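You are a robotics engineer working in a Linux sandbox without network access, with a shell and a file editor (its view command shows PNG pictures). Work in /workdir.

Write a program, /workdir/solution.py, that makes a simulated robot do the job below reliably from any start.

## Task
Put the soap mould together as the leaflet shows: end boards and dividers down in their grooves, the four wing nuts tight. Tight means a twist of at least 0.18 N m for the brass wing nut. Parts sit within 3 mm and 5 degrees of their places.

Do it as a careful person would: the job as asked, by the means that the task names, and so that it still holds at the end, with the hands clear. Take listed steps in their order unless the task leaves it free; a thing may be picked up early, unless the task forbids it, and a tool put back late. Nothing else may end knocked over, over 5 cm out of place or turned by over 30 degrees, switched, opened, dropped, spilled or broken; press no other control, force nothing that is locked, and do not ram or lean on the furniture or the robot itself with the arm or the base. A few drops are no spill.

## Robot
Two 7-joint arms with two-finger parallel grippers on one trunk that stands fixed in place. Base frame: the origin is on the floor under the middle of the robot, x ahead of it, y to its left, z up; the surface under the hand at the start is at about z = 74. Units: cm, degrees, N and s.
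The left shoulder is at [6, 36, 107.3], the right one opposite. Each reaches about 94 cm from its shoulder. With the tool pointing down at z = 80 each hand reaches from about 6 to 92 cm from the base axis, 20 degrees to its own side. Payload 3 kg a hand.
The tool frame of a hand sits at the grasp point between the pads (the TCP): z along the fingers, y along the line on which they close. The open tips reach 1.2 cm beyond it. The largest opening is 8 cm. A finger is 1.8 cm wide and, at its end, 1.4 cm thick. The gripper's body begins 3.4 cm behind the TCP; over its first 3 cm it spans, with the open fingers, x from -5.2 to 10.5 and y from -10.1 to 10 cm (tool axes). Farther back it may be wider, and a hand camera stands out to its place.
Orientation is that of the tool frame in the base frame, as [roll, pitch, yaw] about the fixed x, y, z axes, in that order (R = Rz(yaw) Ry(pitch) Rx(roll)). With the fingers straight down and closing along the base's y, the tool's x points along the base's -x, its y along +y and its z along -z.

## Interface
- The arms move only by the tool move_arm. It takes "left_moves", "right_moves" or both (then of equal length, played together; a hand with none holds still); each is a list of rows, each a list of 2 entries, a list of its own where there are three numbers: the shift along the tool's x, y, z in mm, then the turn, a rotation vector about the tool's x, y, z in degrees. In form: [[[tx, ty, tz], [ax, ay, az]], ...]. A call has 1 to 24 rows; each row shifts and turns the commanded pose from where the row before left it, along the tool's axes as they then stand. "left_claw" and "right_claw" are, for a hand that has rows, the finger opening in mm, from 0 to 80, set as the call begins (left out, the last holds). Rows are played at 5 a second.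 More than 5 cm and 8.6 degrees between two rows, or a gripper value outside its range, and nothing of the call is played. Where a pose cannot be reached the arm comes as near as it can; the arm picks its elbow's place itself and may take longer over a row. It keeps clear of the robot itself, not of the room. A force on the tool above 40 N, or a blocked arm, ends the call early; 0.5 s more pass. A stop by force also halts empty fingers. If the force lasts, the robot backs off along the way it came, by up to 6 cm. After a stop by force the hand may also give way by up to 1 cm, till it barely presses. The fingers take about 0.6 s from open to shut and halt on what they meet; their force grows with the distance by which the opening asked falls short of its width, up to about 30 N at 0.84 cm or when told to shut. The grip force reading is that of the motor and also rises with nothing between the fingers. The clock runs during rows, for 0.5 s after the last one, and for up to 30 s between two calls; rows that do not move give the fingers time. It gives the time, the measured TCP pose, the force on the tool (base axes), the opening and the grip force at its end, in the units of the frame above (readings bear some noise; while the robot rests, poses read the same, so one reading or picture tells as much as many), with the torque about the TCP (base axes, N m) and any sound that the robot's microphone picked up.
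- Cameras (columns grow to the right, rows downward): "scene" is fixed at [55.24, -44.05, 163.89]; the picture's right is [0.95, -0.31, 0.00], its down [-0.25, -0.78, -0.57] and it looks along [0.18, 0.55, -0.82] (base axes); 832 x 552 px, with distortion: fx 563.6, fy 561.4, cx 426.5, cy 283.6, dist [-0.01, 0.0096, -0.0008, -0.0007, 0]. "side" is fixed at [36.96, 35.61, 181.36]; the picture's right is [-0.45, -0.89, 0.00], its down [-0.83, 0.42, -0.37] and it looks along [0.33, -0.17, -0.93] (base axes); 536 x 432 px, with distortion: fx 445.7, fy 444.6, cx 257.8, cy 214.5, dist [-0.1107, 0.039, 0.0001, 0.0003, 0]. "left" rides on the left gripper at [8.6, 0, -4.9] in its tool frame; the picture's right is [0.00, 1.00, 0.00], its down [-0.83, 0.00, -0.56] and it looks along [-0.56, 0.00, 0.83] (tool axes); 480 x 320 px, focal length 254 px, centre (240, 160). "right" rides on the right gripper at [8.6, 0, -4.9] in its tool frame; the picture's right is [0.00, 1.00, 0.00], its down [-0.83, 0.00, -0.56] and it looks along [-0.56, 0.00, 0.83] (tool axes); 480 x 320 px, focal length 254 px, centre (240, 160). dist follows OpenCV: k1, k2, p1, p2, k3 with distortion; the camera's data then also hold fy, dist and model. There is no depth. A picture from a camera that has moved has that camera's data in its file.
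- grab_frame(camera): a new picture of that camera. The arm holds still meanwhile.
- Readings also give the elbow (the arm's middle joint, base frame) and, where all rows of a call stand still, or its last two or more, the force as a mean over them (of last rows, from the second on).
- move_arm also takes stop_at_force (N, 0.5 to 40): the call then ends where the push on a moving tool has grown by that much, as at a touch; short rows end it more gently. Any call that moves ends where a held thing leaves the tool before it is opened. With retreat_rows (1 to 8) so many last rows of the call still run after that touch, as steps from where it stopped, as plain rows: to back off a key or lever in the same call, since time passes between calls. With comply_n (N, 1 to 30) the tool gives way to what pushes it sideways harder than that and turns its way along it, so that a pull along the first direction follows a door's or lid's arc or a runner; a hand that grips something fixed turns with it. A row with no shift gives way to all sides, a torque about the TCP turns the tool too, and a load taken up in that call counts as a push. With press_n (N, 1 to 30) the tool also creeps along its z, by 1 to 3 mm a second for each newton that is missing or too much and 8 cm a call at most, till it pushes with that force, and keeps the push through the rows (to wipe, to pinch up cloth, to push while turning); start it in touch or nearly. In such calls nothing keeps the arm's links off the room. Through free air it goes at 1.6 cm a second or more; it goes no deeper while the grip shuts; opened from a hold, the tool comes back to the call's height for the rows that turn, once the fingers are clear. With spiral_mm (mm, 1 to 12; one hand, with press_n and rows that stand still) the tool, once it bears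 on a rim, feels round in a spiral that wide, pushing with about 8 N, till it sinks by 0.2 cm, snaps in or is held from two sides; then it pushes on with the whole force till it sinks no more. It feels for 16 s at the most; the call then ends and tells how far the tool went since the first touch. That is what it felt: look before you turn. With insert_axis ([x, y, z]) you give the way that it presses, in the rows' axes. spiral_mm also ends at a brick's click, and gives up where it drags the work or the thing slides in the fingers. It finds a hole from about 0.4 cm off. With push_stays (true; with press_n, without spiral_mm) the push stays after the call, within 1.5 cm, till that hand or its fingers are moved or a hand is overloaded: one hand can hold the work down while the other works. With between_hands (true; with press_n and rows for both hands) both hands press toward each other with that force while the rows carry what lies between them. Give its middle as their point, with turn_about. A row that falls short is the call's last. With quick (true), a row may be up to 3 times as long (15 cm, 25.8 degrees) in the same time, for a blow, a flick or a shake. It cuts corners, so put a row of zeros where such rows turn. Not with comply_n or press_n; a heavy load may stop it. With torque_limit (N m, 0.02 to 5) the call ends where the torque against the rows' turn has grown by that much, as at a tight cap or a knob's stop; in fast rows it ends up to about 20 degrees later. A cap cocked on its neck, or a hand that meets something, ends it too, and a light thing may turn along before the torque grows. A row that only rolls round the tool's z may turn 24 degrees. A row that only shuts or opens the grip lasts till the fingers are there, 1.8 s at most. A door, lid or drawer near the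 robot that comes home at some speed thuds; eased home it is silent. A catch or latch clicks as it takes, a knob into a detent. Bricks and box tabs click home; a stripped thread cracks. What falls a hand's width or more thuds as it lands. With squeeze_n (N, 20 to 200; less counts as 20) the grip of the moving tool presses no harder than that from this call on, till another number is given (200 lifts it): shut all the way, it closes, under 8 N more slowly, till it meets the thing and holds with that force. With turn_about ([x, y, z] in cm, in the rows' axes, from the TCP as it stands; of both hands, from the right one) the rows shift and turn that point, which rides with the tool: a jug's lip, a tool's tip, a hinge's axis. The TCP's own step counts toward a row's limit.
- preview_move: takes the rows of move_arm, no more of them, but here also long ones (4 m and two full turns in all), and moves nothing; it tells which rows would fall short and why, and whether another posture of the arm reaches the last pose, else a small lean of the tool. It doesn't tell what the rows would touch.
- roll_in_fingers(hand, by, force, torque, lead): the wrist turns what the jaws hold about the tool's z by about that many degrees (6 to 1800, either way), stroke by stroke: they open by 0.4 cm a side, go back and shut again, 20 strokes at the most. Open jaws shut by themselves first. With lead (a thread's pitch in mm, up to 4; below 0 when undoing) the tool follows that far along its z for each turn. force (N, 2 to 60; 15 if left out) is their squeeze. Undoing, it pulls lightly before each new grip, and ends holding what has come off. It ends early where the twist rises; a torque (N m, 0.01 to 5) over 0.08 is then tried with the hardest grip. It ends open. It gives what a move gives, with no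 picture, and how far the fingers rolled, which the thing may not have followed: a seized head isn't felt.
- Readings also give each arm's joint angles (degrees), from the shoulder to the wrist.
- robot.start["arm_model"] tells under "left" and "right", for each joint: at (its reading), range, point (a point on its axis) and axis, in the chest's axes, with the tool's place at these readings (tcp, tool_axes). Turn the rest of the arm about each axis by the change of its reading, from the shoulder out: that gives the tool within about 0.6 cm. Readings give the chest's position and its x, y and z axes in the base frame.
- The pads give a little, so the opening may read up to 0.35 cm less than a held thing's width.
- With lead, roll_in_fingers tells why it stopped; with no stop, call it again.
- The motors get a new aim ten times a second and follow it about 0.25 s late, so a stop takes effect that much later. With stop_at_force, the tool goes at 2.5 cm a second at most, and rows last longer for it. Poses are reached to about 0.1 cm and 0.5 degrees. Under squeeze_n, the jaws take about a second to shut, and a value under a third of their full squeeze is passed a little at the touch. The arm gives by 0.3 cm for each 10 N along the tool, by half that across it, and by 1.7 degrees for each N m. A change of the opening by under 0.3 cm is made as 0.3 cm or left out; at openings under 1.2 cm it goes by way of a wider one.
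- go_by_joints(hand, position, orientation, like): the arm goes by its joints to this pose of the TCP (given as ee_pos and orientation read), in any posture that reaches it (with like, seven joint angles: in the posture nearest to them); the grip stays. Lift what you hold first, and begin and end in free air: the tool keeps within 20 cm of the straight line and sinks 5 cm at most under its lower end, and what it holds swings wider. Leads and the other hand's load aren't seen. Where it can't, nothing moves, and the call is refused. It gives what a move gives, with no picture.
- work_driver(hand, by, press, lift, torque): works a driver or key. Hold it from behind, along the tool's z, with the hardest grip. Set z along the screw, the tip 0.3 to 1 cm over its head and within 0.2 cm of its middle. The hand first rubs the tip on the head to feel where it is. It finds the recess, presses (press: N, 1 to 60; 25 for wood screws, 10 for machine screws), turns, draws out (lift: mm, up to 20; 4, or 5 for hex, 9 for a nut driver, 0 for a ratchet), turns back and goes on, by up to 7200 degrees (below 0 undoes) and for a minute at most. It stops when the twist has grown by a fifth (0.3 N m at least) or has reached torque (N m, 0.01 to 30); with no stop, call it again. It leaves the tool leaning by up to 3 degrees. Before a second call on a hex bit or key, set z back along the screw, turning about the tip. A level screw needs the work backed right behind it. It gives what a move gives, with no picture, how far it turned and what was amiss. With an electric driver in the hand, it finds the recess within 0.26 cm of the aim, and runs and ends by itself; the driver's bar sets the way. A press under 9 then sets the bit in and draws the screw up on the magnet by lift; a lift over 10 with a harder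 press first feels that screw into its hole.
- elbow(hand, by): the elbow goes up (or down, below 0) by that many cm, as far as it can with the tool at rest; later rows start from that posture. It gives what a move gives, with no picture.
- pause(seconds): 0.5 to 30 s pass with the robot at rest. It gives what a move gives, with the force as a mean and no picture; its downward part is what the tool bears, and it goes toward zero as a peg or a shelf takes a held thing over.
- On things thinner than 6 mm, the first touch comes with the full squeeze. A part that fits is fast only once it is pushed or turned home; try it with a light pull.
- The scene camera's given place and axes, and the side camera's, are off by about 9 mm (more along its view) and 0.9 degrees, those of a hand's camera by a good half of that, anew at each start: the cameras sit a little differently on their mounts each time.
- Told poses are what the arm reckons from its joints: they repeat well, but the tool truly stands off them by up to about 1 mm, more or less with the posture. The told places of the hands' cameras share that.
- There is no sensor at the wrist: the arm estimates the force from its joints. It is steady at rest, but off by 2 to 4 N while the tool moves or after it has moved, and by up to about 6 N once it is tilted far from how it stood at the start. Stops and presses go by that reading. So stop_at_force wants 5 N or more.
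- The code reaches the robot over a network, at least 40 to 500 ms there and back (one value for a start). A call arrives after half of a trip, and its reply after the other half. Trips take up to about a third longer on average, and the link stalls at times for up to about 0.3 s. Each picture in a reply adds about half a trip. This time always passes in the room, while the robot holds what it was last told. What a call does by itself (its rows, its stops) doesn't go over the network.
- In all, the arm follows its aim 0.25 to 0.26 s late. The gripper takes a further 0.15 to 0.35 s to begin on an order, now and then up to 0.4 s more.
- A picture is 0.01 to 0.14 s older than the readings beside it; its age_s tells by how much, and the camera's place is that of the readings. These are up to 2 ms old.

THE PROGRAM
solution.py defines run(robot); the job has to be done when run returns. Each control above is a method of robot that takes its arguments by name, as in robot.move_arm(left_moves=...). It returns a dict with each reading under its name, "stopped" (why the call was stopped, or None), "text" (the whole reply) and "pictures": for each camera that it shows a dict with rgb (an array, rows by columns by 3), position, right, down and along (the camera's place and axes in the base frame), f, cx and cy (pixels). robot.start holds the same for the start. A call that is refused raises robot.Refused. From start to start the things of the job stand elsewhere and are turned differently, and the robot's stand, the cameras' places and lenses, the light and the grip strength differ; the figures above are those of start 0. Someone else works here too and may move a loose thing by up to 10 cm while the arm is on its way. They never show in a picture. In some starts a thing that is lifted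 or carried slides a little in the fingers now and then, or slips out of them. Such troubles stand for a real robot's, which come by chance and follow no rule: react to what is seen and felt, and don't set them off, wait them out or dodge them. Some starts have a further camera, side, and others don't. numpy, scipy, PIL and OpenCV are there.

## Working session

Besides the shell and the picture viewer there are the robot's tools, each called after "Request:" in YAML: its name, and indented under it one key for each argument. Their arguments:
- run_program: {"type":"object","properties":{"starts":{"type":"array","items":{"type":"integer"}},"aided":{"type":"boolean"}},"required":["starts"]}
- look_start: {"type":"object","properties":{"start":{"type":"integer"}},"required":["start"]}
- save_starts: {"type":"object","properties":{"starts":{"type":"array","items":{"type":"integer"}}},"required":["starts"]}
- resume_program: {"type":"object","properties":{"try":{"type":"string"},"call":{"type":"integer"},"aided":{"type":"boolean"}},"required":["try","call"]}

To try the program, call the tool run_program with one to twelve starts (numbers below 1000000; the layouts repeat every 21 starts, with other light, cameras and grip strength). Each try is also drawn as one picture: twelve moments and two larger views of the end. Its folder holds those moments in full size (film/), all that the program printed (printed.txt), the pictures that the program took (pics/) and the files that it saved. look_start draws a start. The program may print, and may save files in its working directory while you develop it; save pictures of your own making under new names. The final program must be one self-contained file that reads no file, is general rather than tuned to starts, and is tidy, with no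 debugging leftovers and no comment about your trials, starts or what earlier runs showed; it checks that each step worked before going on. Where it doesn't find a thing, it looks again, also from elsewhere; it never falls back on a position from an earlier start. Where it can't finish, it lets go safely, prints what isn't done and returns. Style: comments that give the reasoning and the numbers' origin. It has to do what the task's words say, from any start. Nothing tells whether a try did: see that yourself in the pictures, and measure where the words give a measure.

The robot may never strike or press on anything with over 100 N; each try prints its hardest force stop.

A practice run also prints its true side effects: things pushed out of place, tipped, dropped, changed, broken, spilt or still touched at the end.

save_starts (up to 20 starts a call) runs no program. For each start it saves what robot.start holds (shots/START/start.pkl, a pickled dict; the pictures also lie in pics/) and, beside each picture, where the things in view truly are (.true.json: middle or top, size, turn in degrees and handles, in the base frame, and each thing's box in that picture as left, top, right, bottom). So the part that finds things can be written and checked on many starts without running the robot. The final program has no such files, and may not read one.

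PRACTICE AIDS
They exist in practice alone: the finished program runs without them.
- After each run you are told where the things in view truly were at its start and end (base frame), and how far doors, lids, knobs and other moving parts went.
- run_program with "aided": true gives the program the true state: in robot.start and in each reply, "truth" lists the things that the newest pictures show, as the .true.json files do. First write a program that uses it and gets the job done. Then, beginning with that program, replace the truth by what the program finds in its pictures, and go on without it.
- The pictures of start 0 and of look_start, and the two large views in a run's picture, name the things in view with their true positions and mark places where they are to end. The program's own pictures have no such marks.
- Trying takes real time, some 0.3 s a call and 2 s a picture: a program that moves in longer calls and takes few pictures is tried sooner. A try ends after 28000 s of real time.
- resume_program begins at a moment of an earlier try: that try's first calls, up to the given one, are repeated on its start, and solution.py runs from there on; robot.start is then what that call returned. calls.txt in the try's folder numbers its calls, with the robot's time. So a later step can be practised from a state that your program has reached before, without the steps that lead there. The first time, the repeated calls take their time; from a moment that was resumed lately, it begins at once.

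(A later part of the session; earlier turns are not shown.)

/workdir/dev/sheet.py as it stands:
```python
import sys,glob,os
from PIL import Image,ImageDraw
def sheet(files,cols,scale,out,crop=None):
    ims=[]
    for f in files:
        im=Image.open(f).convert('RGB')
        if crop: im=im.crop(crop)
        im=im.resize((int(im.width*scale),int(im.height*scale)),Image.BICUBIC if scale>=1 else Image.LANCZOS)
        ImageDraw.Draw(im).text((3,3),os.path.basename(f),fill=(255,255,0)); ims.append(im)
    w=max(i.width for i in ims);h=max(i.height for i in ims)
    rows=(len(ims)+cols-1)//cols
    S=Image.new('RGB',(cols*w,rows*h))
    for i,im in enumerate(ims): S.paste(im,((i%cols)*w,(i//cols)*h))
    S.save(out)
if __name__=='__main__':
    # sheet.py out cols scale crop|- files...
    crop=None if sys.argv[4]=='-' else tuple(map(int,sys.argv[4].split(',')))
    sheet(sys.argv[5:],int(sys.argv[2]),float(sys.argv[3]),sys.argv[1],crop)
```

Request:
run_program:
  starts: [1,2,3,4,5,6,7,8,9,10,11,12]

```text
start 1: the program ran to its end; ended at 60 s after 40 calls; force stops 0; side effects: none; picture: runs/011_start1/film.png
truly, at the start (base frame, cm): mould base middle [62.2, 2.6, 77.8], turned 96.0 degrees; mould side middle [73.0, 27.6, 76.6], turned -4.0 degrees; mould side middle [80.7, 41.4, 76.6], turned -3.0 degrees; end board middle [85.0, -20.3, 77.4], turned -105.0 degrees; mould divider middle [84.0, -24.2, 78.3], turned -105.0 degrees; mould divider middle [83.0, -28.1, 78.3], turned -105.0 degrees; mould divider middle [81.9, -31.9, 78.3], turned -105.0 degrees; mould divider middle [80.9, -35.8, 78.3], turned -105.0 degrees; end board middle [79.9, -39.7, 77.4], turned -105.0 degrees; brass wing nut middle [77.1, 5.7, 74.6], turned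 -179.0 degrees; brass wing nut middle [71.7, 48.2, 74.6], turned -135.0 degrees; brass wing nut middle [76.8, 33.9, 74.6], turned 170.0 degrees; brass wing nut middle [78.8, -4.2, 74.6], turned -51.0 degrees; slotted block middle [82.4, -30.0, 75.2], turned -105.0 degrees
truly, at the end (base frame, cm): mould base middle [62.2, 2.6, 77.8], turned 96.0 degrees; mould side middle [73.0, 27.6, 76.6], turned -4.0 degrees; mould side middle [80.7, 41.4, 76.6], turned -3.0 degrees; end board middle [85.0, -20.3, 77.4], turned -105.0 degrees; mould divider middle [84.0, -24.2, 78.3], turned -105.0 degrees; mould divider middle [83.0, -28.1, 78.3], turned -105.0 degrees; mould divider middle [81.9, -31.9, 78.3], turned -105.0 degrees; mould divider middle [80.9, -35.8, 78.3], turned -105.0 degrees; end board middle [79.9, -39.7, 77.4], turned -105.0 degrees; brass wing nut middle [77.1, 5.7, 74.6], turned -179.0 degrees; brass wing nut middle [71.7, 48.2, 74.6], turned -135.0 degrees; brass wing nut middle [76.8, 33.9, 74.6], turned 170.0 degrees; brass wing nut middle [78.8, -4.2, 74.6], turned -51.0 degrees

start 2: the program ran to its end; ended at 61 s after 40 calls; force stops 0; side effects: none; picture: runs/011_start2/film.png
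truly, at the start (base frame, cm): mould base middle [68.7, 16.4, 77.8], turned 9.0 degrees; mould side middle [70.5, 42.9, 76.6], turned 174.0 degrees; mould side middle [79.3, 53.6, 76.6], turned -1.0 degrees; end board middle [78.2, -7.6, 77.4], turned -81.0 degrees; mould divider middle [78.8, -11.5, 78.3], turned -81.0 degrees; mould divider middle [79.4, -15.5, 78.3], turned -81.0 degrees; mould divider middle [80.0, -19.4, 78.3], turned -81.0 degrees; mould divider middle [80.7, -23.4, 78.3], turned -81.0 degrees; end board middle [81.3, -27.3, 77.4], turned -81.0 degrees; brass wing nut middle [73.2, 33.1, 74.6], turned 50.0 degrees; brass wing nut middle [77.6, 1.4, 74.6], turned -114.0 degrees; brass wing nut middle [70.9, 64.9, 74.6], turned 38.0 degrees; brass wing nut middle [79.4, 30.0, 74.6], turned -164.0 degrees
truly, at the end (base frame, cm): mould base middle [68.7, 16.4, 77.8], turned 9.0 degrees; mould side middle [70.5, 42.9, 76.6], turned 174.0 degrees; mould side middle [79.3, 53.6, 76.6], turned -1.0 degrees; end board middle [78.2, -7.6, 77.4], turned -81.0 degrees; mould divider middle [78.8, -11.5, 78.3], turned -81.0 degrees; mould divider middle [79.4, -15.5, 78.3], turned -81.0 degrees; mould divider middle [80.0, -19.4, 78.3], turned -81.0 degrees; mould divider middle [80.7, -23.4, 78.3], turned -81.0 degrees; end board middle [81.3, -27.3, 77.4], turned -81.0 degrees; brass wing nut middle [73.2, 33.1, 74.6], turned 50.0 degrees; brass wing nut middle [77.6, 1.4, 74.6], turned -114.0 degrees; brass wing nut middle [70.9, 64.9, 74.6], turned 38.0 degrees; brass wing nut middle [79.4, 30.0, 74.6], turned -164.0 degrees

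start 3: the program ran to its end; ended at 57 s after 40 calls; force stops 0; side effects: none; picture: runs/011_start3/film.png
truly, at the start (base frame, cm): mould base middle [77.4, -6.5, 77.8], turned 27.0 degrees; mould side middle [72.4, 26.5, 76.6], turned 3.0 degrees; mould side middle [74.1, 34.0, 76.6], turned -8.0 degrees; end board middle [79.4, -25.3, 77.4], turned -121.0 degrees; mould divider middle [77.4, -28.7, 78.3], turned -121.0 degrees; mould divider middle [75.3, -32.1, 78.3], turned -121.0 degrees; mould divider middle [73.3, -35.6, 78.3], turned -121.0 degrees; mould divider middle [71.2, -39.0, 78.3], turned -121.0 degrees; end board middle [69.2, -42.4, 77.4], turned -121.0 degrees; brass wing nut middle [91.8, 27.0, 74.6], turned 160.0 degrees; brass wing nut middle [89.3, 14.8, 74.6], turned 136.0 degrees; brass wing nut middle [78.4, 11.8, 74.6], turned -46.0 degrees; brass wing nut middle [68.9, 10.3, 74.6], turned -98.0 degrees; slotted block middle [74.3, -33.9, 75.2], turned -121.0 degrees
truly, at the end (base frame, cm): mould base middle [77.4, -6.5, 77.8], turned 27.0 degrees; mould side middle [72.4, 26.5, 76.6], turned 3.0 degrees; mould side middle [74.1, 34.0, 76.6], turned -8.0 degrees; end board middle [79.4, -25.3, 77.4], turned -121.0 degrees; mould divider middle [77.4, -28.7, 78.3], turned -121.0 degrees; mould divider middle [75.3, -32.1, 78.3], turned -121.0 degrees; mould divider middle [73.3, -35.6, 78.3], turned -121.0 degrees; mould divider middle [71.2, -39.0, 78.3], turned -121.0 degrees; end board middle [69.2, -42.4, 77.4], turned -121.0 degrees; brass wing nut middle [91.8, 27.0, 74.6], turned 160.0 degrees; brass wing nut middle [89.3, 14.8, 74.6], turned 136.0 degrees; brass wing nut middle [78.4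, 11.8, 74.6], turned -46.0 degrees; brass wing nut middle [68.9, 10.3, 74.6], turned -98.0 degrees; slotted block middle [74.3, -33.9, 75.2], turned -121.0 degrees

start 4: the program ran to its end; ended at 51 s after 40 calls; force stops 0; side effects: none; picture: runs/011_start4/film.png
truly, at the start (base frame, cm): mould base middle [75.2, 5.7, 77.8], turned 15.0 degrees; mould side middle [70.1, 41.2, 76.6], turned 2.0 degrees; mould side middle [72.4, 46.7, 76.6], turned -2.0 degrees; end board middle [78.9, -10.4, 77.4], turned -115.0 degrees; mould divider middle [77.2, -14.0, 78.3], turned -115.0 degrees; mould divider middle [75.5, -17.7, 78.3], turned -115.0 degrees; mould divider middle [73.8, -21.3, 78.3], turned -115.0 degrees; mould divider middle [72.1, -24.9, 78.3], turned -115.0 degrees; end board middle [70.5, -28.6, 77.4], turned -115.0 degrees; brass wing nut middle [86.0, 31.4, 74.6], turned 131.0 degrees; brass wing nut middle [68.5, 55.2, 74.6], turned -14.0 degrees; brass wing nut middle [64.0, 28.2, 74.6], turned -29.0 degrees; brass wing nut middle [75.2, 22.8, 74.6], turned 120.0 degrees; slotted block middle [74.7, -19.5, 75.2], turned -115.0 degrees
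truly, at the end (base frame, cm): mould base middle [75.2, 5.7, 77.8], turned 15.0 degrees; mould side middle [70.1, 41.2, 76.6], turned 2.0 degrees; mould side middle [72.4, 46.7, 76.6], turned -2.0 degrees; end board middle [78.9, -10.4, 77.4], turned -115.0 degrees; mould divider middle [77.2, -14.0, 78.3], turned -115.0 degrees; mould divider middle [75.5, -17.7, 78.3], turned -115.0 degrees; mould divider middle [73.8, -21.3, 78.3], turned -115.0 degrees; mould divider middle [72.1, -24.9, 78.3], turned -115.0 degrees; end board middle [70.5, -28.6, 77.4], turned -115.0 degrees; brass wing nut middle [86.0, 31.4, 74.6], turned 131.0 degrees; brass wing nut middle [68.5, 55.2, 74.6], turned -14.0 degrees; brass wing nut middle [64.0, 28.2, 74.6], turned -29.0 degrees; brass wing nut middle [75.2, 22.8, 74.6], turned 120.0 degrees

start 5: the program ran to its end; ended at 52 s after 40 calls; force stops 0; side effects: none; picture: runs/011_start5/film.png
truly, at the start (base frame, cm): mould base middle [78.8, 3.8, 77.8], turned 17.0 degrees; mould side middle [88.8, 34.5, 76.6], turned -173.0 degrees; mould side middle [74.9, 45.0, 76.6], turned -161.0 degrees; end board middle [78.8, -25.5, 77.4], turned -122.0 degrees; mould divider middle [76.6, -28.9, 78.3], turned -122.0 degrees; mould divider middle [74.5, -32.3, 78.3], turned -122.0 degrees; mould divider middle [72.4, -35.7, 78.3], turned -122.0 degrees; mould divider middle [70.2, -39.0, 78.3], turned -122.0 degrees; end board middle [68.1, -42.4, 77.4], turned -122.0 degrees; brass wing nut middle [60.6, 21.9, 74.6], turned 161.0 degrees; brass wing nut middle [88.2, 18.3, 74.6], turned 90.0 degrees; brass wing nut middle [68.0, 24.5, 74.6], turned -2.0 degrees; brass wing nut middle [75.4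, 22.8, 74.6], turned 70.0 degrees; slotted block middle [73.4, -34.0, 75.2], turned -122.0 degrees
truly, at the end (base frame, cm): mould base middle [78.8, 3.8, 77.8], turned 17.0 degrees; mould side middle [88.8, 34.5, 76.6], turned -173.0 degrees; mould side middle [74.9, 45.0, 76.6], turned -161.0 degrees; end board middle [78.8, -25.5, 77.4], turned -122.0 degrees; mould divider middle [76.6, -28.9, 78.3], turned -122.0 degrees; mould divider middle [74.5, -32.3, 78.3], turned -122.0 degrees; mould divider middle [72.4, -35.7, 78.3], turned -122.0 degrees; mould divider middle [70.2, -39.0, 78.3], turned -122.0 degrees; end board middle [68.1, -42.4, 77.4], turned -122.0 degrees; brass wing nut middle [60.6, 21.9, 74.6], turned 161.0 degrees; brass wing nut middle [88.2, 18.3, 74.6], turned 90.0 degrees; brass wing nut middle [68.0, 24.5, 74.6], turned -2.0 degrees; brass wing nut middle [75.4, 22.8, 74.6], turned 70.0 degrees; slotted block middle [73.4, -34.0, 75.2], turned -122.0 degrees

start 6: the program ran to its end; ended at 51 s after 40 calls; force stops 0; side effects: none; picture: runs/011_start6/film.png
truly, at the start (base frame, cm): mould base middle [85.4, 9.0, 77.8], turned -4.0 degrees; mould side middle [82.1, 37.8, 76.6], turned -169.0 degrees; mould side middle [73.5, 52.5, 76.6], turned 180.0 degrees; end board middle [75.1, -12.6, 77.4], turned -67.0 degrees; mould divider middle [76.7, -16.3, 78.3], turned -67.0 degrees; mould divider middle [78.2, -20.0, 78.3], turned -67.0 degrees; mould divider middle [79.8, -23.6, 78.3], turned -67.0 degrees; mould divider middle [81.4, -27.3, 78.3], turned -67.0 degrees; end board middle [83.0, -31.0, 77.4], turned -67.0 degrees; brass wing nut middle [77.5, -4.7, 74.6], turned 23.0 degrees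; brass wing nut middle [72.9, 26.1, 74.6], turned 92.0 degrees; brass wing nut middle [82.0, 62.1, 74.6], turned 65.0 degrees; brass wing nut middle [68.6, 46.3, 74.6], turned -47.0 degrees; slotted block middle [79.0, -21.8, 75.2], turned -67.0 degrees
truly, at the end (base frame, cm): mould base middle [85.4, 9.0, 77.8], turned -4.0 degrees; mould side middle [82.1, 37.8, 76.6], turned -169.0 degrees; mould side middle [73.5, 52.5, 76.6], turned 180.0 degrees; end board middle [75.1, -12.6, 77.4], turned -67.0 degrees; mould divider middle [76.7, -16.3, 78.3], turned -67.0 degrees; mould divider middle [78.2, -20.0, 78.3], turned -67.0 degrees; mould divider middle [79.8, -23.6, 78.3], turned -67.0 degrees; mould divider middle [81.4, -27.3, 78.3], turned -67.0 degrees; end board middle [83.0, -31.0, 77.4], turned -67.0 degrees; brass wing nut middle [77.5, -4.7, 74.6], turned 23.0 degrees; brass wing nut middle [72.9, 26.1, 74.6], turned 92.0 degrees; brass wing nut middle [82.0, 62.1, 74.6], turned 65.0 degrees; brass wing nut middle [68.6, 46.3, 74.6], turned -47.0 degrees

start 7: the program ran to its end; ended at 61 s after 40 calls; force stops 0; side effects: none; picture: runs/011_start7/film.png
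truly, at the start (base frame, cm): mould base middle [73.0, 7.9, 77.8], turned 92.0 degrees; mould side middle [78.0, 37.0, 76.6], turned 8.0 degrees; mould side middle [77.6, 55.5, 76.6], turned 149.0 degrees; end board middle [66.4, -16.6, 77.4], turned -89.0 degrees; mould divider middle [66.5, -20.6, 78.3], turned -89.0 degrees; mould divider middle [66.5, -24.6, 78.3], turned -89.0 degrees; mould divider middle [66.6, -28.6, 78.3], turned -89.0 degrees; mould divider middle [66.6, -32.6, 78.3], turned -89.0 degrees; end board middle [66.7, -36.6, 77.4], turned -89.0 degrees; brass wing nut middle [90.4, 14.4, 74.6], turned -149.0 degrees; brass wing nut middle [87.2, 26.7, 74.6], turned -94.0 degrees; brass wing nut middle [71.4, 25.5, 74.6], turned 0.0 degrees; brass wing nut middle [76.8, 28.5, 74.6], turned -141.0 degrees; slotted block middle [66.6, -26.6, 75.2], turned -89.0 degrees
truly, at the end (base frame, cm): mould base middle [73.0, 7.9, 77.8], turned 92.0 degrees; mould side middle [78.0, 37.0, 76.6], turned 8.0 degrees; mould side middle [77.6, 55.5, 76.6], turned 149.0 degrees; end board middle [66.4, -16.6, 77.4], turned -89.0 degrees; mould divider middle [66.5, -20.6, 78.3], turned -89.0 degrees; mould divider middle [66.5, -24.6, 78.3], turned -89.0 degrees; mould divider middle [66.6, -28.6, 78.3], turned -89.0 degrees; mould divider middle [66.6, -32.6, 78.3], turned -89.0 degrees; end board middle [66.7, -36.6, 77.4], turned -89.0 degrees; brass wing nut middle [90.4, 14.4, 74.6], turned -149.0 degrees; brass wing nut middle [87.2, 26.7, 74.6], turned -94.0 degrees; brass wing nut middle [71.4, 25.5, 74.6], turned 0.0 degrees; brass wing nut middle [76.8, 28.5, 74.6], turned -141.0 degrees; slotted block middle [66.6, -26.6, 75.2], turned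 -89.0 degrees

start 8: the program ran to its end; ended at 53 s after 40 calls; force stops 0; side effects: none; picture: runs/011_start8/film.png
truly, at the start (base frame, cm): mould base middle [89.0, 12.7, 77.8], turned 94.0 degrees; mould side middle [76.3, 43.8, 76.6], turned 11.0 degrees; mould side middle [72.5, 57.9, 76.6], turned 8.0 degrees; end board middle [80.1, -16.6, 77.4], turned -84.0 degrees; mould divider middle [80.5, -20.5, 78.3], turned -84.0 degrees; mould divider middle [81.0, -24.5, 78.3], turned -84.0 degrees; mould divider middle [81.4, -28.5, 78.3], turned -84.0 degrees; mould divider middle [81.8, -32.5, 78.3], turned -84.0 degrees; end board middle [82.3, -36.4, 77.4], turned -84.0 degrees; brass wing nut middle [62.1, 16.7, 74.6], turned -58.0 degrees; brass wing nut middle [77.3, 34.9, 74.6], turned 149.0 degrees; brass wing nut middle [77.3, 51.3, 74.6], turned 8.0 degrees; brass wing nut middle [66.0, 23.4, 74.6], turned -3.0 degrees
truly, at the end (base frame, cm): mould base middle [89.0, 12.7, 77.8], turned 94.0 degrees; mould side middle [76.3, 43.8, 76.6], turned 11.0 degrees; mould side middle [72.5, 57.9, 76.6], turned 8.0 degrees; end board middle [80.1, -16.6, 77.4], turned -84.0 degrees; mould divider middle [80.5, -20.5, 78.3], turned -84.0 degrees; mould divider middle [81.0, -24.5, 78.3], turned -84.0 degrees; mould divider middle [81.4, -28.5, 78.3], turned -84.0 degrees; mould divider middle [81.8, -32.5, 78.3], turned -84.0 degrees; end board middle [82.3, -36.4, 77.4], turned -84.0 degrees; brass wing nut middle [62.1, 16.7, 74.6], turned -58.0 degrees; brass wing nut middle [77.3, 34.9, 74.6], turned 149.0 degrees; brass wing nut middle [77.3, 51.3, 74.6], turned 8.0 degrees; brass wing nut middle [66.0,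 23.4, 74.6], turned -3.0 degrees

start 9: the program ran to its end; ended at 65 s after 40 calls; force stops 0; side effects: none; picture: runs/011_start9/film.png
truly, at the start (base frame, cm): mould base middle [81.7, 8.3, 77.8], turned -176.0 degrees; mould side middle [81.0, 36.8, 76.6], turned -2.0 degrees; mould side middle [71.4, 43.8, 76.6], turned 2.0 degrees; end board middle [79.8, -18.1, 77.4], turned -84.0 degrees; mould divider middle [80.2, -22.1, 78.3], turned -84.0 degrees; mould divider middle [80.6, -26.1, 78.3], turned -84.0 degrees; mould divider middle [81.0, -30.1, 78.3], turned -84.0 degrees; mould divider middle [81.4, -34.1, 78.3], turned -84.0 degrees; end board middle [81.8, -38.0, 77.4], turned -84.0 degrees; brass wing nut middle [67.8, -4.8, 74.6], turned 46.0 degrees; brass wing nut middle [84.0, 22.6, 74.6], turned 100.0 degrees; brass wing nut middle [71.4, 49.3, 74.6], turned -167.0 degrees; brass wing nut middle [61.2, 21.5, 74.6], turned -76.0 degrees
truly, at the end (base frame, cm): mould base middle [81.7, 8.3, 77.8], turned -176.0 degrees; mould side middle [81.0, 36.8, 76.6], turned -2.0 degrees; mould side middle [71.4, 43.8, 76.6], turned 2.0 degrees; end board middle [79.8, -18.1, 77.4], turned -84.0 degrees; mould divider middle [80.2, -22.1, 78.3], turned -84.0 degrees; mould divider middle [80.6, -26.1, 78.3], turned -84.0 degrees; mould divider middle [81.0, -30.1, 78.3], turned -84.0 degrees; mould divider middle [81.4, -34.1, 78.3], turned -84.0 degrees; end board middle [81.8, -38.0, 77.4], turned -84.0 degrees; brass wing nut middle [67.8, -4.8, 74.6], turned 46.0 degrees; brass wing nut middle [84.0, 22.6, 74.6], turned 100.0 degrees; brass wing nut middle [71.4, 49.3, 74.6], turned -167.0 degrees; brass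 wing nut middle [61.2, 21.5, 74.6], turned -76.0 degrees

start 10: the program ran to its end; ended at 60 s after 40 calls; force stops 0; side effects: none; picture: runs/011_start10/film.png
truly, at the start (base frame, cm): mould base middle [76.8, 13.6, 77.8], turned -92.0 degrees; mould side middle [71.9, 48.0, 76.6], turned -1.0 degrees; mould side middle [65.1, 66.3, 76.6], turned -111.0 degrees; end board middle [79.9, -8.8, 77.4], turned -93.0 degrees; mould divider middle [79.7, -12.8, 78.3], turned -93.0 degrees; mould divider middle [79.5, -16.8, 78.3], turned -93.0 degrees; mould divider middle [79.3, -20.8, 78.3], turned -93.0 degrees; mould divider middle [79.0, -24.8, 78.3], turned -93.0 degrees; end board middle [78.8, -28.8, 77.4], turned -93.0 degrees; brass wing nut middle [61.3, 26.1, 74.6], turned 23.0 degrees; brass wing nut middle [76.2, 40.1, 74.6], turned 110.0 degrees; brass wing nut middle [83.6, 32.9, 74.6], turned -4.0 degrees; brass wing nut middle [90.9, 25.0, 74.6], turned 40.0 degrees; slotted block middle [79.4, -18.8, 75.2], turned -93.0 degrees
truly, at the end (base frame, cm): mould base middle [76.8, 13.6, 77.8], turned -92.0 degrees; mould side middle [71.9, 48.0, 76.6], turned -1.0 degrees; mould side middle [65.1, 66.3, 76.6], turned -111.0 degrees; end board middle [79.9, -8.8, 77.4], turned -93.0 degrees; mould divider middle [79.7, -12.8, 78.3], turned -93.0 degrees; mould divider middle [79.5, -16.8, 78.3], turned -93.0 degrees; mould divider middle [79.3, -20.8, 78.3], turned -93.0 degrees; mould divider middle [79.0, -24.8, 78.3], turned -93.0 degrees; end board middle [78.8, -28.8, 77.4], turned -93.0 degrees; brass wing nut middle [61.3, 26.1, 74.6], turned 23.0 degrees; brass wing nut middle [76.2, 40.1, 74.6],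 turned 110.0 degrees; brass wing nut middle [83.6, 32.9, 74.6], turned -4.0 degrees; brass wing nut middle [90.9, 25.0, 74.6], turned 40.0 degrees

start 11: the program ran to its end; ended at 64 s after 40 calls; force stops 0; side effects: none; picture: runs/011_start11/film.png
truly, at the start (base frame, cm): mould base middle [75.0, 1.0, 77.8], turned -90.0 degrees; mould side middle [75.6, 30.9, 76.6], turned 3.0 degrees; mould side middle [72.4, 44.6, 76.6], turned 179.0 degrees; end board middle [80.5, -19.3, 77.4], turned -81.0 degrees; mould divider middle [81.1, -23.3, 78.3], turned -81.0 degrees; mould divider middle [81.8, -27.2, 78.3], turned -81.0 degrees; mould divider middle [82.4, -31.2, 78.3], turned -81.0 degrees; mould divider middle [83.0, -35.1, 78.3], turned -81.0 degrees; end board middle [83.6, -39.1, 77.4], turned -81.0 degrees; brass wing nut middle [75.5, 22.0, 74.6], turned -40.0 degrees; brass wing nut middle [89.0, 22.6, 74.6], turned 174.0 degrees; brass wing nut middle [87.4, -5.0, 74.6], turned -9.0 degrees; brass wing nut middle [58.8, 5.3, 74.6], turned -176.0 degrees; slotted block middle [82.1, -29.2, 75.2], turned -81.0 degrees
truly, at the end (base frame, cm): mould base middle [75.0, 1.0, 77.8], turned -90.0 degrees; mould side middle [75.6, 30.9, 76.6], turned 3.0 degrees; mould side middle [72.4, 44.6, 76.6], turned 179.0 degrees; end board middle [80.5, -19.3, 77.4], turned -81.0 degrees; mould divider middle [81.1, -23.3, 78.3], turned -81.0 degrees; mould divider middle [81.8, -27.2, 78.3], turned -81.0 degrees; mould divider middle [82.4, -31.2, 78.3], turned -81.0 degrees; mould divider middle [83.0, -35.1, 78.3], turned -81.0 degrees; end board middle [83.6, -39.1, 77.4], turned -81.0 degrees; brass wing nut middle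 [75.5, 22.0, 74.6], turned -40.0 degrees; brass wing nut middle [89.0, 22.6, 74.6], turned 174.0 degrees; brass wing nut middle [87.4, -5.0, 74.6], turned -9.0 degrees; brass wing nut middle [58.8, 5.3, 74.6], turned -176.0 degrees

start 12: the program ran to its end; ended at 52 s after 40 calls; force stops 0; side effects: none; picture: runs/011_start12/film.png
truly, at the start (base frame, cm): mould base middle [77.4, 4.0, 77.8], turned -166.0 degrees; mould side middle [74.6, 37.7, 76.6], turned -5.0 degrees; mould side middle [69.4, 52.3, 76.6], turned 41.0 degrees; end board middle [66.2, -11.4, 77.4], turned -86.0 degrees; mould divider middle [66.5, -15.4, 78.3], turned -86.0 degrees; mould divider middle [66.8, -19.4, 78.3], turned -86.0 degrees; mould divider middle [67.1, -23.4, 78.3], turned -86.0 degrees; mould divider middle [67.4, -27.4, 78.3], turned -86.0 degrees; end board middle [67.7, -31.3, 77.4], turned -86.0 degrees; brass wing nut middle [77.2, 18.7, 74.6], turned -78.0 degrees; brass wing nut middle [71.9, 18.2, 74.6], turned -64.0 degrees; brass wing nut middle [82.9, 20.5, 74.6], turned 139.0 degrees; brass wing nut middle [83.3, 29.1, 74.6], turned -79.0 degrees; slotted block middle [66.9, -21.4, 75.2], turned -86.0 degrees
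truly, at the end (base frame, cm): mould base middle [77.4, 4.0, 77.8], turned -166.0 degrees; mould side middle [74.6, 37.7, 76.6], turned -5.0 degrees; mould side middle [69.4, 52.3, 76.6], turned 41.0 degrees; end board middle [66.2, -11.4, 77.4], turned -86.0 degrees; mould divider middle [66.5, -15.4, 78.3], turned -86.0 degrees; mould divider middle [66.8, -19.4, 78.3], turned -86.0 degrees; mould divider middle [67.1, -23.4, 78.3], turned -86.0 degrees; mould divider middle [67.4, -27.4, 78.3], turned -86.0 degrees; end board middle [67.7, -31.3, 77.4], turned -86.0 degrees; brass wing nut middle [77.2, 18.7, 74.6], turned -78.0 degrees; brass wing nut middle [71.9, 18.2, 74.6], turned -64.0 degrees; brass wing nut middle [82.9, 20.5, 74.6], turned 139.0 degrees; brass wing nut middle [83.3, 29.1, 74.6], turned -79.0 degrees; slotted block middle [66.9, -21.4, 75.2], turned -86.0 degrees
```

```bash
cd /workdir && ls runs/011_start1 runs/011_start1/pics | head -60; cat runs/011_start*/printed.txt | head -30
```

```text
runs/011_start1:
calls.txt
film
film.png
pics
printed.txt
solution.py
survey.pkl

runs/011_start1/pics:
000_left.json
000_left.png
000_right.json
000_right.png
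000_scene.json
000_scene.png
000_side.json
000_side.png
001_left.json
001_left.png
002_right.json
002_right.png
005_left.json
005_left.png
008_left.json
008_left.png
010_left.json
010_left.png
013_left.json
013_left.png
015_left.json
015_left.png
018_left.json
018_left.png
020_left.json
020_left.png
023_left.json
023_left.png
025_left.json
025_left.png
029_right.json
029_right.png
031_right.json
031_right.png
034_right.json
034_right.png
036_right.json
036_right.png
039_right.json
039_right.png
041_right.json
041_right.png
044_right.json
044_right.png
046_right.json
046_right.png
048_scene.json
048_scene.png
```

Request:
run_program:
  starts: [0,13,14,15,16,17,18,19,20,121,222,323]

```text
start 0: the program ran to its end; ended at 52 s after 40 calls; force stops 0; side effects: none; picture: runs/012_start0/film.png
truly, at the start (base frame, cm): mould base middle [69.6, 13.1, 77.8], turned -40.0 degrees; mould side middle [75.0, 48.7, 76.6], turned 3.0 degrees; mould side middle [71.6, 65.2, 76.6], turned -174.0 degrees; end board middle [68.3, -9.6, 77.4], turned -63.0 degrees; mould divider middle [70.0, -13.2, 78.3], turned -63.0 degrees; mould divider middle [71.8, -16.8, 78.3], turned -63.0 degrees; mould divider middle [73.6, -20.3, 78.3], turned -63.0 degrees; mould divider middle [75.4, -23.9, 78.3], turned -63.0 degrees; end board middle [77.2, -27.5, 77.4], turned -63.0 degrees; brass wing nut middle [83.1, 39.7, 74.6], turned -178.0 degrees; brass wing nut middle [67.0, 55.1, 74.6], turned 113.0 degrees; brass wing nut middle [76.8, 34.1, 74.6], turned -100.0 degrees; brass wing nut middle [91.5, 13.3, 74.6], turned 28.0 degrees; slotted block middle [72.7, -18.5, 75.2], turned -63.0 degrees
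truly, at the end (base frame, cm): mould base middle [69.6, 13.1, 77.8], turned -40.0 degrees; mould side middle [75.0, 48.7, 76.6], turned 3.0 degrees; mould side middle [71.6, 65.2, 76.6], turned -174.0 degrees; end board middle [68.3, -9.6, 77.4], turned -63.0 degrees; mould divider middle [70.0, -13.2, 78.3], turned -63.0 degrees; mould divider middle [71.8, -16.8, 78.3], turned -63.0 degrees; mould divider middle [73.6, -20.3, 78.3], turned -63.0 degrees; mould divider middle [75.4, -23.9, 78.3], turned -63.0 degrees; end board middle [77.2, -27.5, 77.4], turned -63.0 degrees; brass wing nut middle [83.1, 39.7, 74.6], turned -178.0 degrees; brass wing nut middle [67.0, 55.1, 74.6], turned 113.0 degrees; brass wing nut middle [76.8, 34.1, 74.6], turned -100.0 degrees; brass wing nut middle [91.5, 13.3, 74.6], turned 28.0 degrees

start 13: the program ran to its end; ended at 51 s after 40 calls; force stops 0; side effects: none; picture: runs/012_start13/film.png
truly, at the start (base frame, cm): mould base middle [73.0, -4.9, 77.8], turned 174.0 degrees; mould side middle [74.0, 34.5, 76.6], turned 0.0 degrees; mould side middle [70.0, 43.5, 76.6], turned 180.0 degrees; end board middle [81.6, -19.7, 77.4], turned -96.0 degrees; mould divider middle [81.2, -23.7, 78.3], turned -96.0 degrees; mould divider middle [80.7, -27.7, 78.3], turned -96.0 degrees; mould divider middle [80.3, -31.6, 78.3], turned -96.0 degrees; mould divider middle [79.8, -35.6, 78.3], turned -96.0 degrees; end board middle [79.4, -39.6, 77.4], turned -96.0 degrees; brass wing nut middle [64.2, 20.9, 74.6], turned 153.0 degrees; brass wing nut middle [79.4, 28.8, 74.6], turned 155.0 degrees; brass wing nut middle [89.4, 7.3, 74.6], turned -116.0 degrees; brass wing nut middle [69.6, 10.0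, 74.6], turned 134.0 degrees
truly, at the end (base frame, cm): mould base middle [73.0, -4.9, 77.8], turned 174.0 degrees; mould side middle [74.0, 34.5, 76.6], turned 0.0 degrees; mould side middle [70.0, 43.5, 76.6], turned 180.0 degrees; end board middle [81.6, -19.7, 77.4], turned -96.0 degrees; mould divider middle [81.2, -23.7, 78.3], turned -96.0 degrees; mould divider middle [80.7, -27.7, 78.3], turned -96.0 degrees; mould divider middle [80.3, -31.6, 78.3], turned -96.0 degrees; mould divider middle [79.8, -35.6, 78.3], turned -96.0 degrees; end board middle [79.4, -39.6, 77.4], turned -96.0 degrees; brass wing nut middle [64.2, 20.9, 74.6], turned 153.0 degrees; brass wing nut middle [79.4, 28.8, 74.6], turned 155.0 degrees; brass wing nut middle [89.4, 7.3, 74.6], turned -116.0 degrees; brass wing nut middle [69.6, 10.0, 74.6], turned 134.0 degrees

start 14: the program ran to its end; ended at 53 s after 40 calls; force stops 0; side effects: none; picture: runs/012_start14/film.png
truly, at the start (base frame, cm): mould base middle [76.7, 3.2, 77.8], turned -179.0 degrees; mould side middle [91.3, 43.3, 76.6], turned 21.0 degrees; mould side middle [64.3, 42.7, 76.6], turned 92.0 degrees; end board middle [77.7, -15.5, 77.4], turned -73.0 degrees; mould divider middle [78.9, -19.3, 78.3], turned -73.0 degrees; mould divider middle [80.1, -23.1, 78.3], turned -73.0 degrees; mould divider middle [81.3, -26.9, 78.3], turned -73.0 degrees; mould divider middle [82.5, -30.7, 78.3], turned -73.0 degrees; end board middle [83.7, -34.6, 77.4], turned -73.0 degrees; brass wing nut middle [79.6, 19.9, 74.6], turned 179.0 degrees; brass wing nut middle [66.0, 25.3, 74.6], turned 174.0 degrees; brass wing nut middle [89.9, 31.6, 74.6], turned 3.0 degrees; brass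 wing nut middle [84.6, 27.2, 74.6], turned 91.0 degrees
truly, at the end (base frame, cm): mould base middle [76.7, 3.2, 77.8], turned -179.0 degrees; mould side middle [91.3, 43.3, 76.6], turned 21.0 degrees; mould side middle [64.3, 42.7, 76.6], turned 92.0 degrees; end board middle [77.7, -15.5, 77.4], turned -73.0 degrees; mould divider middle [78.9, -19.3, 78.3], turned -73.0 degrees; mould divider middle [80.1, -23.1, 78.3], turned -73.0 degrees; mould divider middle [81.3, -26.9, 78.3], turned -73.0 degrees; mould divider middle [82.5, -30.7, 78.3], turned -73.0 degrees; end board middle [83.7, -34.6, 77.4], turned -73.0 degrees; brass wing nut middle [79.6, 19.9, 74.6], turned 179.0 degrees; brass wing nut middle [66.0, 25.3, 74.6], turned 174.0 degrees; brass wing nut middle [89.9, 31.6, 74.6], turned 3.0 degrees; brass wing nut middle [84.6, 27.2, 74.6], turned 91.0 degrees

start 15: the program ran to its end; ended at 58 s after 40 calls; force stops 0; side effects: none; picture: runs/012_start15/film.png
truly, at the start (base frame, cm): mould base middle [73.8, 2.2, 77.8], turned -31.0 degrees; mould side middle [74.0, 39.5, 76.6], turned 0.0 degrees; mould side middle [64.5, 53.7, 76.6], turned -135.0 degrees; end board middle [69.4, -20.9, 77.4], turned -74.0 degrees; mould divider middle [70.5, -24.8, 78.3], turned -74.0 degrees; mould divider middle [71.7, -28.6, 78.3], turned -74.0 degrees; mould divider middle [72.8, -32.4, 78.3], turned -74.0 degrees; mould divider middle [73.9, -36.3, 78.3], turned -74.0 degrees; end board middle [75.1, -40.1, 77.4], turned -74.0 degrees; brass wing nut middle [89.5, 28.8, 74.6], turned -134.0 degrees; brass wing nut middle [71.3, 28.4, 74.6], turned 39.0 degrees; brass wing nut middle [64.5, 35.7, 74.6], turned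 163.0 degrees; brass wing nut middle [76.9, 22.1, 74.6], turned -149.0 degrees; slotted block middle [72.2, -30.5, 75.2], turned -74.0 degrees
truly, at the end (base frame, cm): mould base middle [73.8, 2.2, 77.8], turned -31.0 degrees; mould side middle [74.0, 39.5, 76.6], turned 0.0 degrees; mould side middle [64.5, 53.7, 76.6], turned -135.0 degrees; end board middle [69.4, -20.9, 77.4], turned -74.0 degrees; mould divider middle [70.5, -24.8, 78.3], turned -74.0 degrees; mould divider middle [71.7, -28.6, 78.3], turned -74.0 degrees; mould divider middle [72.8, -32.4, 78.3], turned -74.0 degrees; mould divider middle [73.9, -36.3, 78.3], turned -74.0 degrees; end board middle [75.1, -40.1, 77.4], turned -74.0 degrees; brass wing nut middle [89.5, 28.8, 74.6], turned -134.0 degrees; brass wing nut middle [71.3, 28.4, 74.6], turned 39.0 degrees; brass wing nut middle [64.5, 35.7, 74.6], turned 163.0 degrees; brass wing nut middle [76.9, 22.1, 74.6], turned -149.0 degrees; slotted block middle [72.2, -30.5, 75.2], turned -74.0 degrees

start 16: the program ran to its end; ended at 55 s after 40 calls; force stops 0; side effects: none; picture: runs/012_start16/film.png
truly, at the start (base frame, cm): mould base middle [76.2, 2.7, 77.8], turned 10.0 degrees; mould side middle [84.6, 34.7, 76.6], turned -13.0 degrees; mould side middle [74.0, 42.5, 76.6], turned 0.0 degrees; end board middle [61.1, -13.9, 77.4], turned -66.0 degrees; mould divider middle [62.7, -17.6, 78.3], turned -66.0 degrees; mould divider middle [64.4, -21.2, 78.3], turned -66.0 degrees; mould divider middle [66.0, -24.8, 78.3], turned -66.0 degrees; mould divider middle [67.7, -28.5, 78.3], turned -66.0 degrees; end board middle [69.3, -32.1, 77.4], turned -66.0 degrees; brass wing nut middle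 [82.2, 47.9, 74.6], turned -75.0 degrees; brass wing nut middle [84.6, 16.3, 74.6], turned 62.0 degrees; brass wing nut middle [61.7, 16.5, 74.6], turned 55.0 degrees; brass wing nut middle [79.4, 24.3, 74.6], turned 99.0 degrees; slotted block middle [65.2, -23.0, 75.2], turned -66.0 degrees
truly, at the end (base frame, cm): mould base middle [76.2, 2.7, 77.8], turned 10.0 degrees; mould side middle [84.6, 34.7, 76.6], turned -13.0 degrees; mould side middle [74.0, 42.5, 76.6], turned 0.0 degrees; end board middle [61.1, -13.9, 77.4], turned -66.0 degrees; mould divider middle [62.7, -17.6, 78.3], turned -66.0 degrees; mould divider middle [64.4, -21.2, 78.3], turned -66.0 degrees; mould divider middle [66.0, -24.8, 78.3], turned -66.0 degrees; mould divider middle [67.7, -28.5, 78.3], turned -66.0 degrees; end board middle [69.3, -32.1, 77.4], turned -66.0 degrees; brass wing nut middle [82.2, 47.9, 74.6], turned -75.0 degrees; brass wing nut middle [84.6, 16.3, 74.6], turned 62.0 degrees; brass wing nut middle [61.7, 16.5, 74.6], turned 55.0 degrees; brass wing nut middle [79.4, 24.3, 74.6], turned 99.0 degrees; slotted block middle [65.2, -23.0, 75.2], turned -66.0 degrees

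start 17: the program ran to its end; ended at 51 s after 40 calls; force stops 0; side effects: none; picture: runs/012_start17/film.png
truly, at the start (base frame, cm): mould base middle [75.0, -4.5, 77.8], turned -90.0 degrees; mould side middle [82.6, 24.4, 76.6], turned 175.0 degrees; mould side middle [72.6, 35.3, 76.6], turned -20.0 degrees; end board middle [72.4, -29.1, 77.4], turned -117.0 degrees; mould divider middle [70.5, -32.6, 78.3], turned -117.0 degrees; mould divider middle [68.7, -36.2, 78.3], turned -117.0 degrees; mould divider middle [66.9, -39.7, 78.3], turned -117.0 degrees; mould divider middle [65.1, -43.3, 78.3], turned -117.0 degrees; end board middle [63.2, -46.9, 77.4], turned -117.0 degrees; brass wing nut middle [62.7, 17.9, 74.6], turned -69.0 degrees; brass wing nut middle [87.2, -5.8, 74.6], turned 89.0 degrees; brass wing nut middle [85.5, 3.8, 74.6], turned -84.0 degrees; brass wing nut middle [59.3, -1.1, 74.6], turned -69.0 degrees; slotted block middle [67.8, -38.0, 75.2], turned -117.0 degrees
truly, at the end (base frame, cm): mould base middle [75.0, -4.5, 77.8], turned -90.0 degrees; mould side middle [82.6, 24.4, 76.6], turned 175.0 degrees; mould side middle [72.6, 35.3, 76.6], turned -20.0 degrees; end board middle [72.4, -29.1, 77.4], turned -117.0 degrees; mould divider middle [70.5, -32.6, 78.3], turned -117.0 degrees; mould divider middle [68.7, -36.2, 78.3], turned -117.0 degrees; mould divider middle [66.9, -39.7, 78.3], turned -117.0 degrees; mould divider middle [65.1, -43.3, 78.3], turned -117.0 degrees; end board middle [63.2, -46.9, 77.4], turned -117.0 degrees; brass wing nut middle [62.7, 17.9, 74.6], turned -69.0 degrees; brass wing nut middle [87.2, -5.8, 74.6], turned 89.0 degrees; brass wing nut middle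 [85.5, 3.8, 74.6], turned -84.0 degrees; brass wing nut middle [59.3, -1.1, 74.6], turned -69.0 degrees; slotted block middle [67.8, -38.0, 75.2], turned -117.0 degrees

start 18: the program ran to its end; ended at 61 s after 40 calls; force stops 0; side effects: none; picture: runs/012_start18/film.png
truly, at the start (base frame, cm): mould base middle [70.5, 8.5, 77.8], turned -172.0 degrees; mould side middle [71.2, 51.9, 76.6], turned -5.0 degrees; mould side middle [82.2, 67.1, 76.6], turned -134.0 degrees; end board middle [81.9, -8.3, 77.4], turned -80.0 degrees; mould divider middle [82.6, -12.2, 78.3], turned -80.0 degrees; mould divider middle [83.3, -16.2, 78.3], turned -80.0 degrees; mould divider middle [84.0, -20.1, 78.3], turned -80.0 degrees; mould divider middle [84.7, -24.0, 78.3], turned -80.0 degrees; end board middle [85.4, -28.0, 77.4], turned -80.0 degrees; brass wing nut middle [82.4, 36.6, 74.6], turned 174.0 degrees; brass wing nut middle [56.7, 41.5, 74.6], turned -81.0 degrees; brass wing nut middle [72.3, 21.1, 74.6], turned 66.0 degrees; brass wing nut middle [66.2, 26.7, 74.6], turned 162.0 degrees; slotted block middle [83.6, -18.1, 75.2], turned -80.0 degrees
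truly, at the end (base frame, cm): mould base middle [70.5, 8.5, 77.8], turned -172.0 degrees; mould side middle [71.2, 51.9, 76.6], turned -5.0 degrees; mould side middle [82.2, 67.1, 76.6], turned -134.0 degrees; end board middle [81.9, -8.3, 77.4], turned -80.0 degrees; mould divider middle [82.6, -12.2, 78.3], turned -80.0 degrees; mould divider middle [83.3, -16.2, 78.3], turned -80.0 degrees; mould divider middle [84.0, -20.1, 78.3], turned -80.0 degrees; mould divider middle [84.7, -24.0, 78.3], turned -80.0 degrees; end board middle [85.4, -28.0, 77.4], turned -80.0 degrees; brass wing nut middle [82.4, 36.6, 74.6], turned 174.0 degrees; brass wing nut middle [56.7, 41.5, 74.6], turned -81.0 degrees; brass wing nut middle [72.3, 21.1, 74.6], turned 66.0 degrees; brass wing nut middle [66.2, 26.7, 74.6], turned 162.0 degrees

start 19: the program ran to its end; ended at 62 s after 40 calls; force stops 0; side effects: none; picture: runs/012_start19/film.png
truly, at the start (base frame, cm): mould base middle [63.1, 6.2, 77.8], turned -80.0 degrees; mould side middle [85.3, 62.9, 76.6], turned 11.0 degrees; mould side middle [68.1, 54.2, 76.6], turned 3.0 degrees; end board middle [80.9, -11.2, 77.4], turned -91.0 degrees; mould divider middle [80.8, -15.2, 78.3], turned -91.0 degrees; mould divider middle [80.7, -19.2, 78.3], turned -91.0 degrees; mould divider middle [80.6, -23.2, 78.3], turned -91.0 degrees; mould divider middle [80.5, -27.2, 78.3], turned -91.0 degrees; end board middle [80.4, -31.2, 77.4], turned -91.0 degrees; brass wing nut middle [70.8, 46.8, 74.6], turned -76.0 degrees; brass wing nut middle [89.9, 51.3, 74.6], turned -135.0 degrees; brass wing nut middle [83.6, 2.6, 74.6], turned 14.0 degrees; brass wing nut middle [80.5, 19.8, 74.6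], turned -178.0 degrees; slotted block middle [80.7, -21.2, 75.2], turned -91.0 degrees
truly, at the end (base frame, cm): mould base middle [63.1, 6.2, 77.8], turned -80.0 degrees; mould side middle [85.3, 62.9, 76.6], turned 11.0 degrees; mould side middle [68.1, 54.2, 76.6], turned 3.0 degrees; end board middle [80.9, -11.2, 77.4], turned -91.0 degrees; mould divider middle [80.8, -15.2, 78.3], turned -91.0 degrees; mould divider middle [80.7, -19.2, 78.3], turned -91.0 degrees; mould divider middle [80.6, -23.2, 78.3], turned -91.0 degrees; mould divider middle [80.5, -27.2, 78.3], turned -91.0 degrees; end board middle [80.4, -31.2, 77.4], turned -91.0 degrees; brass wing nut middle [70.8, 46.8, 74.6], turned -76.0 degrees; brass wing nut middle [89.9, 51.3, 74.6], turned -135.0 degrees; brass wing nut middle [83.6, 2.6, 74.6], turned 14.0 degrees; brass wing nut middle [80.5, 19.8, 74.6], turned -178.0 degrees

start 20: the program ran to its end; ended at 67 s after 40 calls; force stops 0; side effects: none; picture: runs/012_start20/film.png
truly, at the start (base frame, cm): mould base middle [73.9, -5.5, 77.8], turned 6.0 degrees; mould side middle [75.5, 34.1, 76.6], turned 0.0 degrees; mould side middle [71.2, 51.2, 76.6], turned -104.0 degrees; end board middle [70.3, -24.2, 77.4], turned -92.0 degrees; mould divider middle [70.1, -28.2, 78.3], turned -92.0 degrees; mould divider middle [70.0, -32.2, 78.3], turned -92.0 degrees; mould divider middle [69.9, -36.2, 78.3], turned -92.0 degrees; mould divider middle [69.8, -40.2, 78.3], turned -92.0 degrees; end board middle [69.7, -44.2, 77.4], turned -92.0 degrees; brass wing nut middle [84.0, 16.8, 74.6], turned 160.0 degrees; brass wing nut middle [88.0, 25.4, 74.6], turned -31.0 degrees; brass wing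 nut middle [88.0, 8.2, 74.6], turned -41.0 degrees; brass wing nut middle [79.8, 28.3, 74.6], turned 35.0 degrees; slotted block middle [70.0, -34.2, 75.2], turned -92.0 degrees
truly, at the end (base frame, cm): mould base middle [73.9, -5.5, 77.8], turned 6.0 degrees; mould side middle [75.5, 34.1, 76.6], turned 0.0 degrees; mould side middle [71.2, 51.2, 76.6], turned -104.0 degrees; end board middle [70.3, -24.2, 77.4], turned -92.0 degrees; mould divider middle [70.1, -28.2, 78.3], turned -92.0 degrees; mould divider middle [70.0, -32.2, 78.3], turned -92.0 degrees; mould divider middle [69.9, -36.2, 78.3], turned -92.0 degrees; mould divider middle [69.8, -40.2, 78.3], turned -92.0 degrees; end board middle [69.7, -44.2, 77.4], turned -92.0 degrees; brass wing nut middle [84.0, 16.8, 74.6], turned 160.0 degrees; brass wing nut middle [88.0, 25.4, 74.6], turned -31.0 degrees; brass wing nut middle [88.0, 8.2, 74.6], turned -41.0 degrees; brass wing nut middle [79.8, 28.3, 74.6], turned 35.0 degrees; slotted block middle [70.0, -34.2, 75.2], turned -92.0 degrees

start 121: the program ran to its end; ended at 66 s after 40 calls; force stops 0; side effects: none; picture: runs/012_start121/film.png
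truly, at the start (base frame, cm): mould base middle [76.2, 2.7, 77.8], turned 10.0 degrees; mould side middle [84.6, 34.7, 76.6], turned -13.0 degrees; mould side middle [74.0, 42.5, 76.6], turned 0.0 degrees; end board middle [61.1, -13.9, 77.4], turned -66.0 degrees; mould divider middle [62.7, -17.6, 78.3], turned -66.0 degrees; mould divider middle [64.4, -21.2, 78.3], turned -66.0 degrees; mould divider middle [66.0, -24.8, 78.3], turned -66.0 degrees; mould divider middle [67.7, -28.5, 78.3], turned -66.0 degrees; end board middle [69.3, -32.1, 77.4], turned -66.0 degrees; brass wing nut middle [82.2, 47.9, 74.6], turned -75.0 degrees; brass wing nut middle [84.6, 16.3, 74.6], turned 62.0 degrees; brass wing nut middle [61.7, 16.5, 74.6], turned 55.0 degrees; brass wing nut middle [79.4, 24.3, 74.6], turned 99.0 degrees; slotted block middle [65.2, -23.0, 75.2], turned -66.0 degrees
truly, at the end (base frame, cm): mould base middle [76.2, 2.7, 77.8], turned 10.0 degrees; mould side middle [84.6, 34.7, 76.6], turned -13.0 degrees; mould side middle [74.0, 42.5, 76.6], turned 0.0 degrees; end board middle [61.1, -13.9, 77.4], turned -66.0 degrees; mould divider middle [62.7, -17.6, 78.3], turned -66.0 degrees; mould divider middle [64.4, -21.2, 78.3], turned -66.0 degrees; mould divider middle [66.0, -24.8, 78.3], turned -66.0 degrees; mould divider middle [67.7, -28.5, 78.3], turned -66.0 degrees; end board middle [69.3, -32.1, 77.4], turned -66.0 degrees; brass wing nut middle [82.2, 47.9, 74.6], turned -75.0 degrees; brass wing nut middle [84.6, 16.3, 74.6], turned 62.0 degrees; brass wing nut middle [61.7, 16.5, 74.6], turned 55.0 degrees; brass wing nut middle [79.4, 24.3, 74.6], turned 99.0 degrees; slotted block middle [65.2, -23.0, 75.2], turned -66.0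 degrees

start 222: the program ran to its end; ended at 53 s after 40 calls; force stops 0; side effects: none; picture: runs/012_start222/film.png
truly, at the start (base frame, cm): mould base middle [77.4, 4.0, 77.8], turned -166.0 degrees; mould side middle [74.6, 37.7, 76.6], turned -5.0 degrees; mould side middle [69.4, 52.3, 76.6], turned 41.0 degrees; end board middle [66.2, -11.4, 77.4], turned -86.0 degrees; mould divider middle [66.5, -15.4, 78.3], turned -86.0 degrees; mould divider middle [66.8, -19.4, 78.3], turned -86.0 degrees; mould divider middle [67.1, -23.4, 78.3], turned -86.0 degrees; mould divider middle [67.4, -27.4, 78.3], turned -86.0 degrees; end board middle [67.7, -31.3, 77.4], turned -86.0 degrees; brass wing nut middle [77.2, 18.7, 74.6], turned -78.0 degrees; brass wing nut middle [71.9, 18.2, 74.6], turned -64.0 degrees; brass wing nut middle [82.9, 20.5, 74.6], turned 139.0 degrees; brass wing nut middle [83.3, 29.1, 74.6], turned -79.0 degrees; slotted block middle [66.9, -21.4, 75.2], turned -86.0 degrees
truly, at the end (base frame, cm): mould base middle [77.4, 4.0, 77.8], turned -166.0 degrees; mould side middle [74.6, 37.7, 76.6], turned -5.0 degrees; mould side middle [69.4, 52.3, 76.6], turned 41.0 degrees; end board middle [66.2, -11.4, 77.4], turned -86.0 degrees; mould divider middle [66.5, -15.4, 78.3], turned -86.0 degrees; mould divider middle [66.8, -19.4, 78.3], turned -86.0 degrees; mould divider middle [67.1, -23.4, 78.3], turned -86.0 degrees; mould divider middle [67.4, -27.4, 78.3], turned -86.0 degrees; end board middle [67.7, -31.3, 77.4], turned -86.0 degrees; brass wing nut middle [77.2, 18.7, 74.6], turned -78.0 degrees; brass wing nut middle [71.9, 18.2, 74.6], turned -64.0 degrees; brass wing nut middle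 [82.9, 20.5, 74.6], turned 139.0 degrees; brass wing nut middle [83.3, 29.1, 74.6], turned -79.0 degrees; slotted block middle [66.9, -21.4, 75.2], turned -86.0 degrees

start 323: the program ran to its end; ended at 53 s after 40 calls; force stops 0; side effects: none; picture: runs/012_start323/film.png
truly, at the start (base frame, cm): mould base middle [89.0, 12.6, 77.8], turned 94.0 degrees; mould side middle [76.3, 43.7, 76.6], turned 11.0 degrees; mould side middle [72.5, 57.8, 76.6], turned 8.0 degrees; end board middle [80.1, -16.6, 77.4], turned -84.0 degrees; mould divider middle [80.5, -20.6, 78.3], turned -84.0 degrees; mould divider middle [80.9, -24.5, 78.3], turned -84.0 degrees; mould divider middle [81.4, -28.5, 78.3], turned -84.0 degrees; mould divider middle [81.8, -32.5, 78.3], turned -84.0 degrees; end board middle [82.3, -36.5, 77.4], turned -84.0 degrees; brass wing nut middle [62.1, 16.7, 74.6], turned -58.0 degrees; brass wing nut middle [77.3, 34.9, 74.6], turned 149.0 degrees; brass wing nut middle [77.3, 51.3, 74.6], turned 8.0 degrees; brass wing nut middle [66.0, 23.4, 74.6], turned -3.0 degrees; slotted block middle [81.2, -26.5, 75.2], turned -84.0 degrees
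truly, at the end (base frame, cm): mould base middle [89.0, 12.6, 77.8], turned 94.0 degrees; mould side middle [76.3, 43.7, 76.6], turned 11.0 degrees; mould side middle [72.5, 57.8, 76.6], turned 8.0 degrees; end board middle [80.1, -16.6, 77.4], turned -84.0 degrees; mould divider middle [80.5, -20.6, 78.3], turned -84.0 degrees; mould divider middle [80.9, -24.5, 78.3], turned -84.0 degrees; mould divider middle [81.4, -28.5, 78.3], turned -84.0 degrees; mould divider middle [81.8, -32.5, 78.3], turned -84.0 degrees; end board middle [82.3, -36.5, 77.4], turned -84.0 degrees; brass wing nut middle [62.1, 16.7, 74.6], turned -58.0 degrees; brass wing nut middle [77.3, 34.9, 74.6], turned 149.0 degrees; brass wing nut middle [77.3, 51.3, 74.6], turned 8.0 degrees; brass wing nut middle [66.0, 23.4, 74.6], turned -3.0 degrees
```

```bash
cd /workdir
python3 dev/sheet.py /tmp/s.png 4 0.9 - $(ls runs/011_start5/pics/*left.png | tail -9) $(ls runs/011_start5/pics/*right.png | tail -8) runs/011_start5/pics/001_left.png
```

```text
(no output)
```

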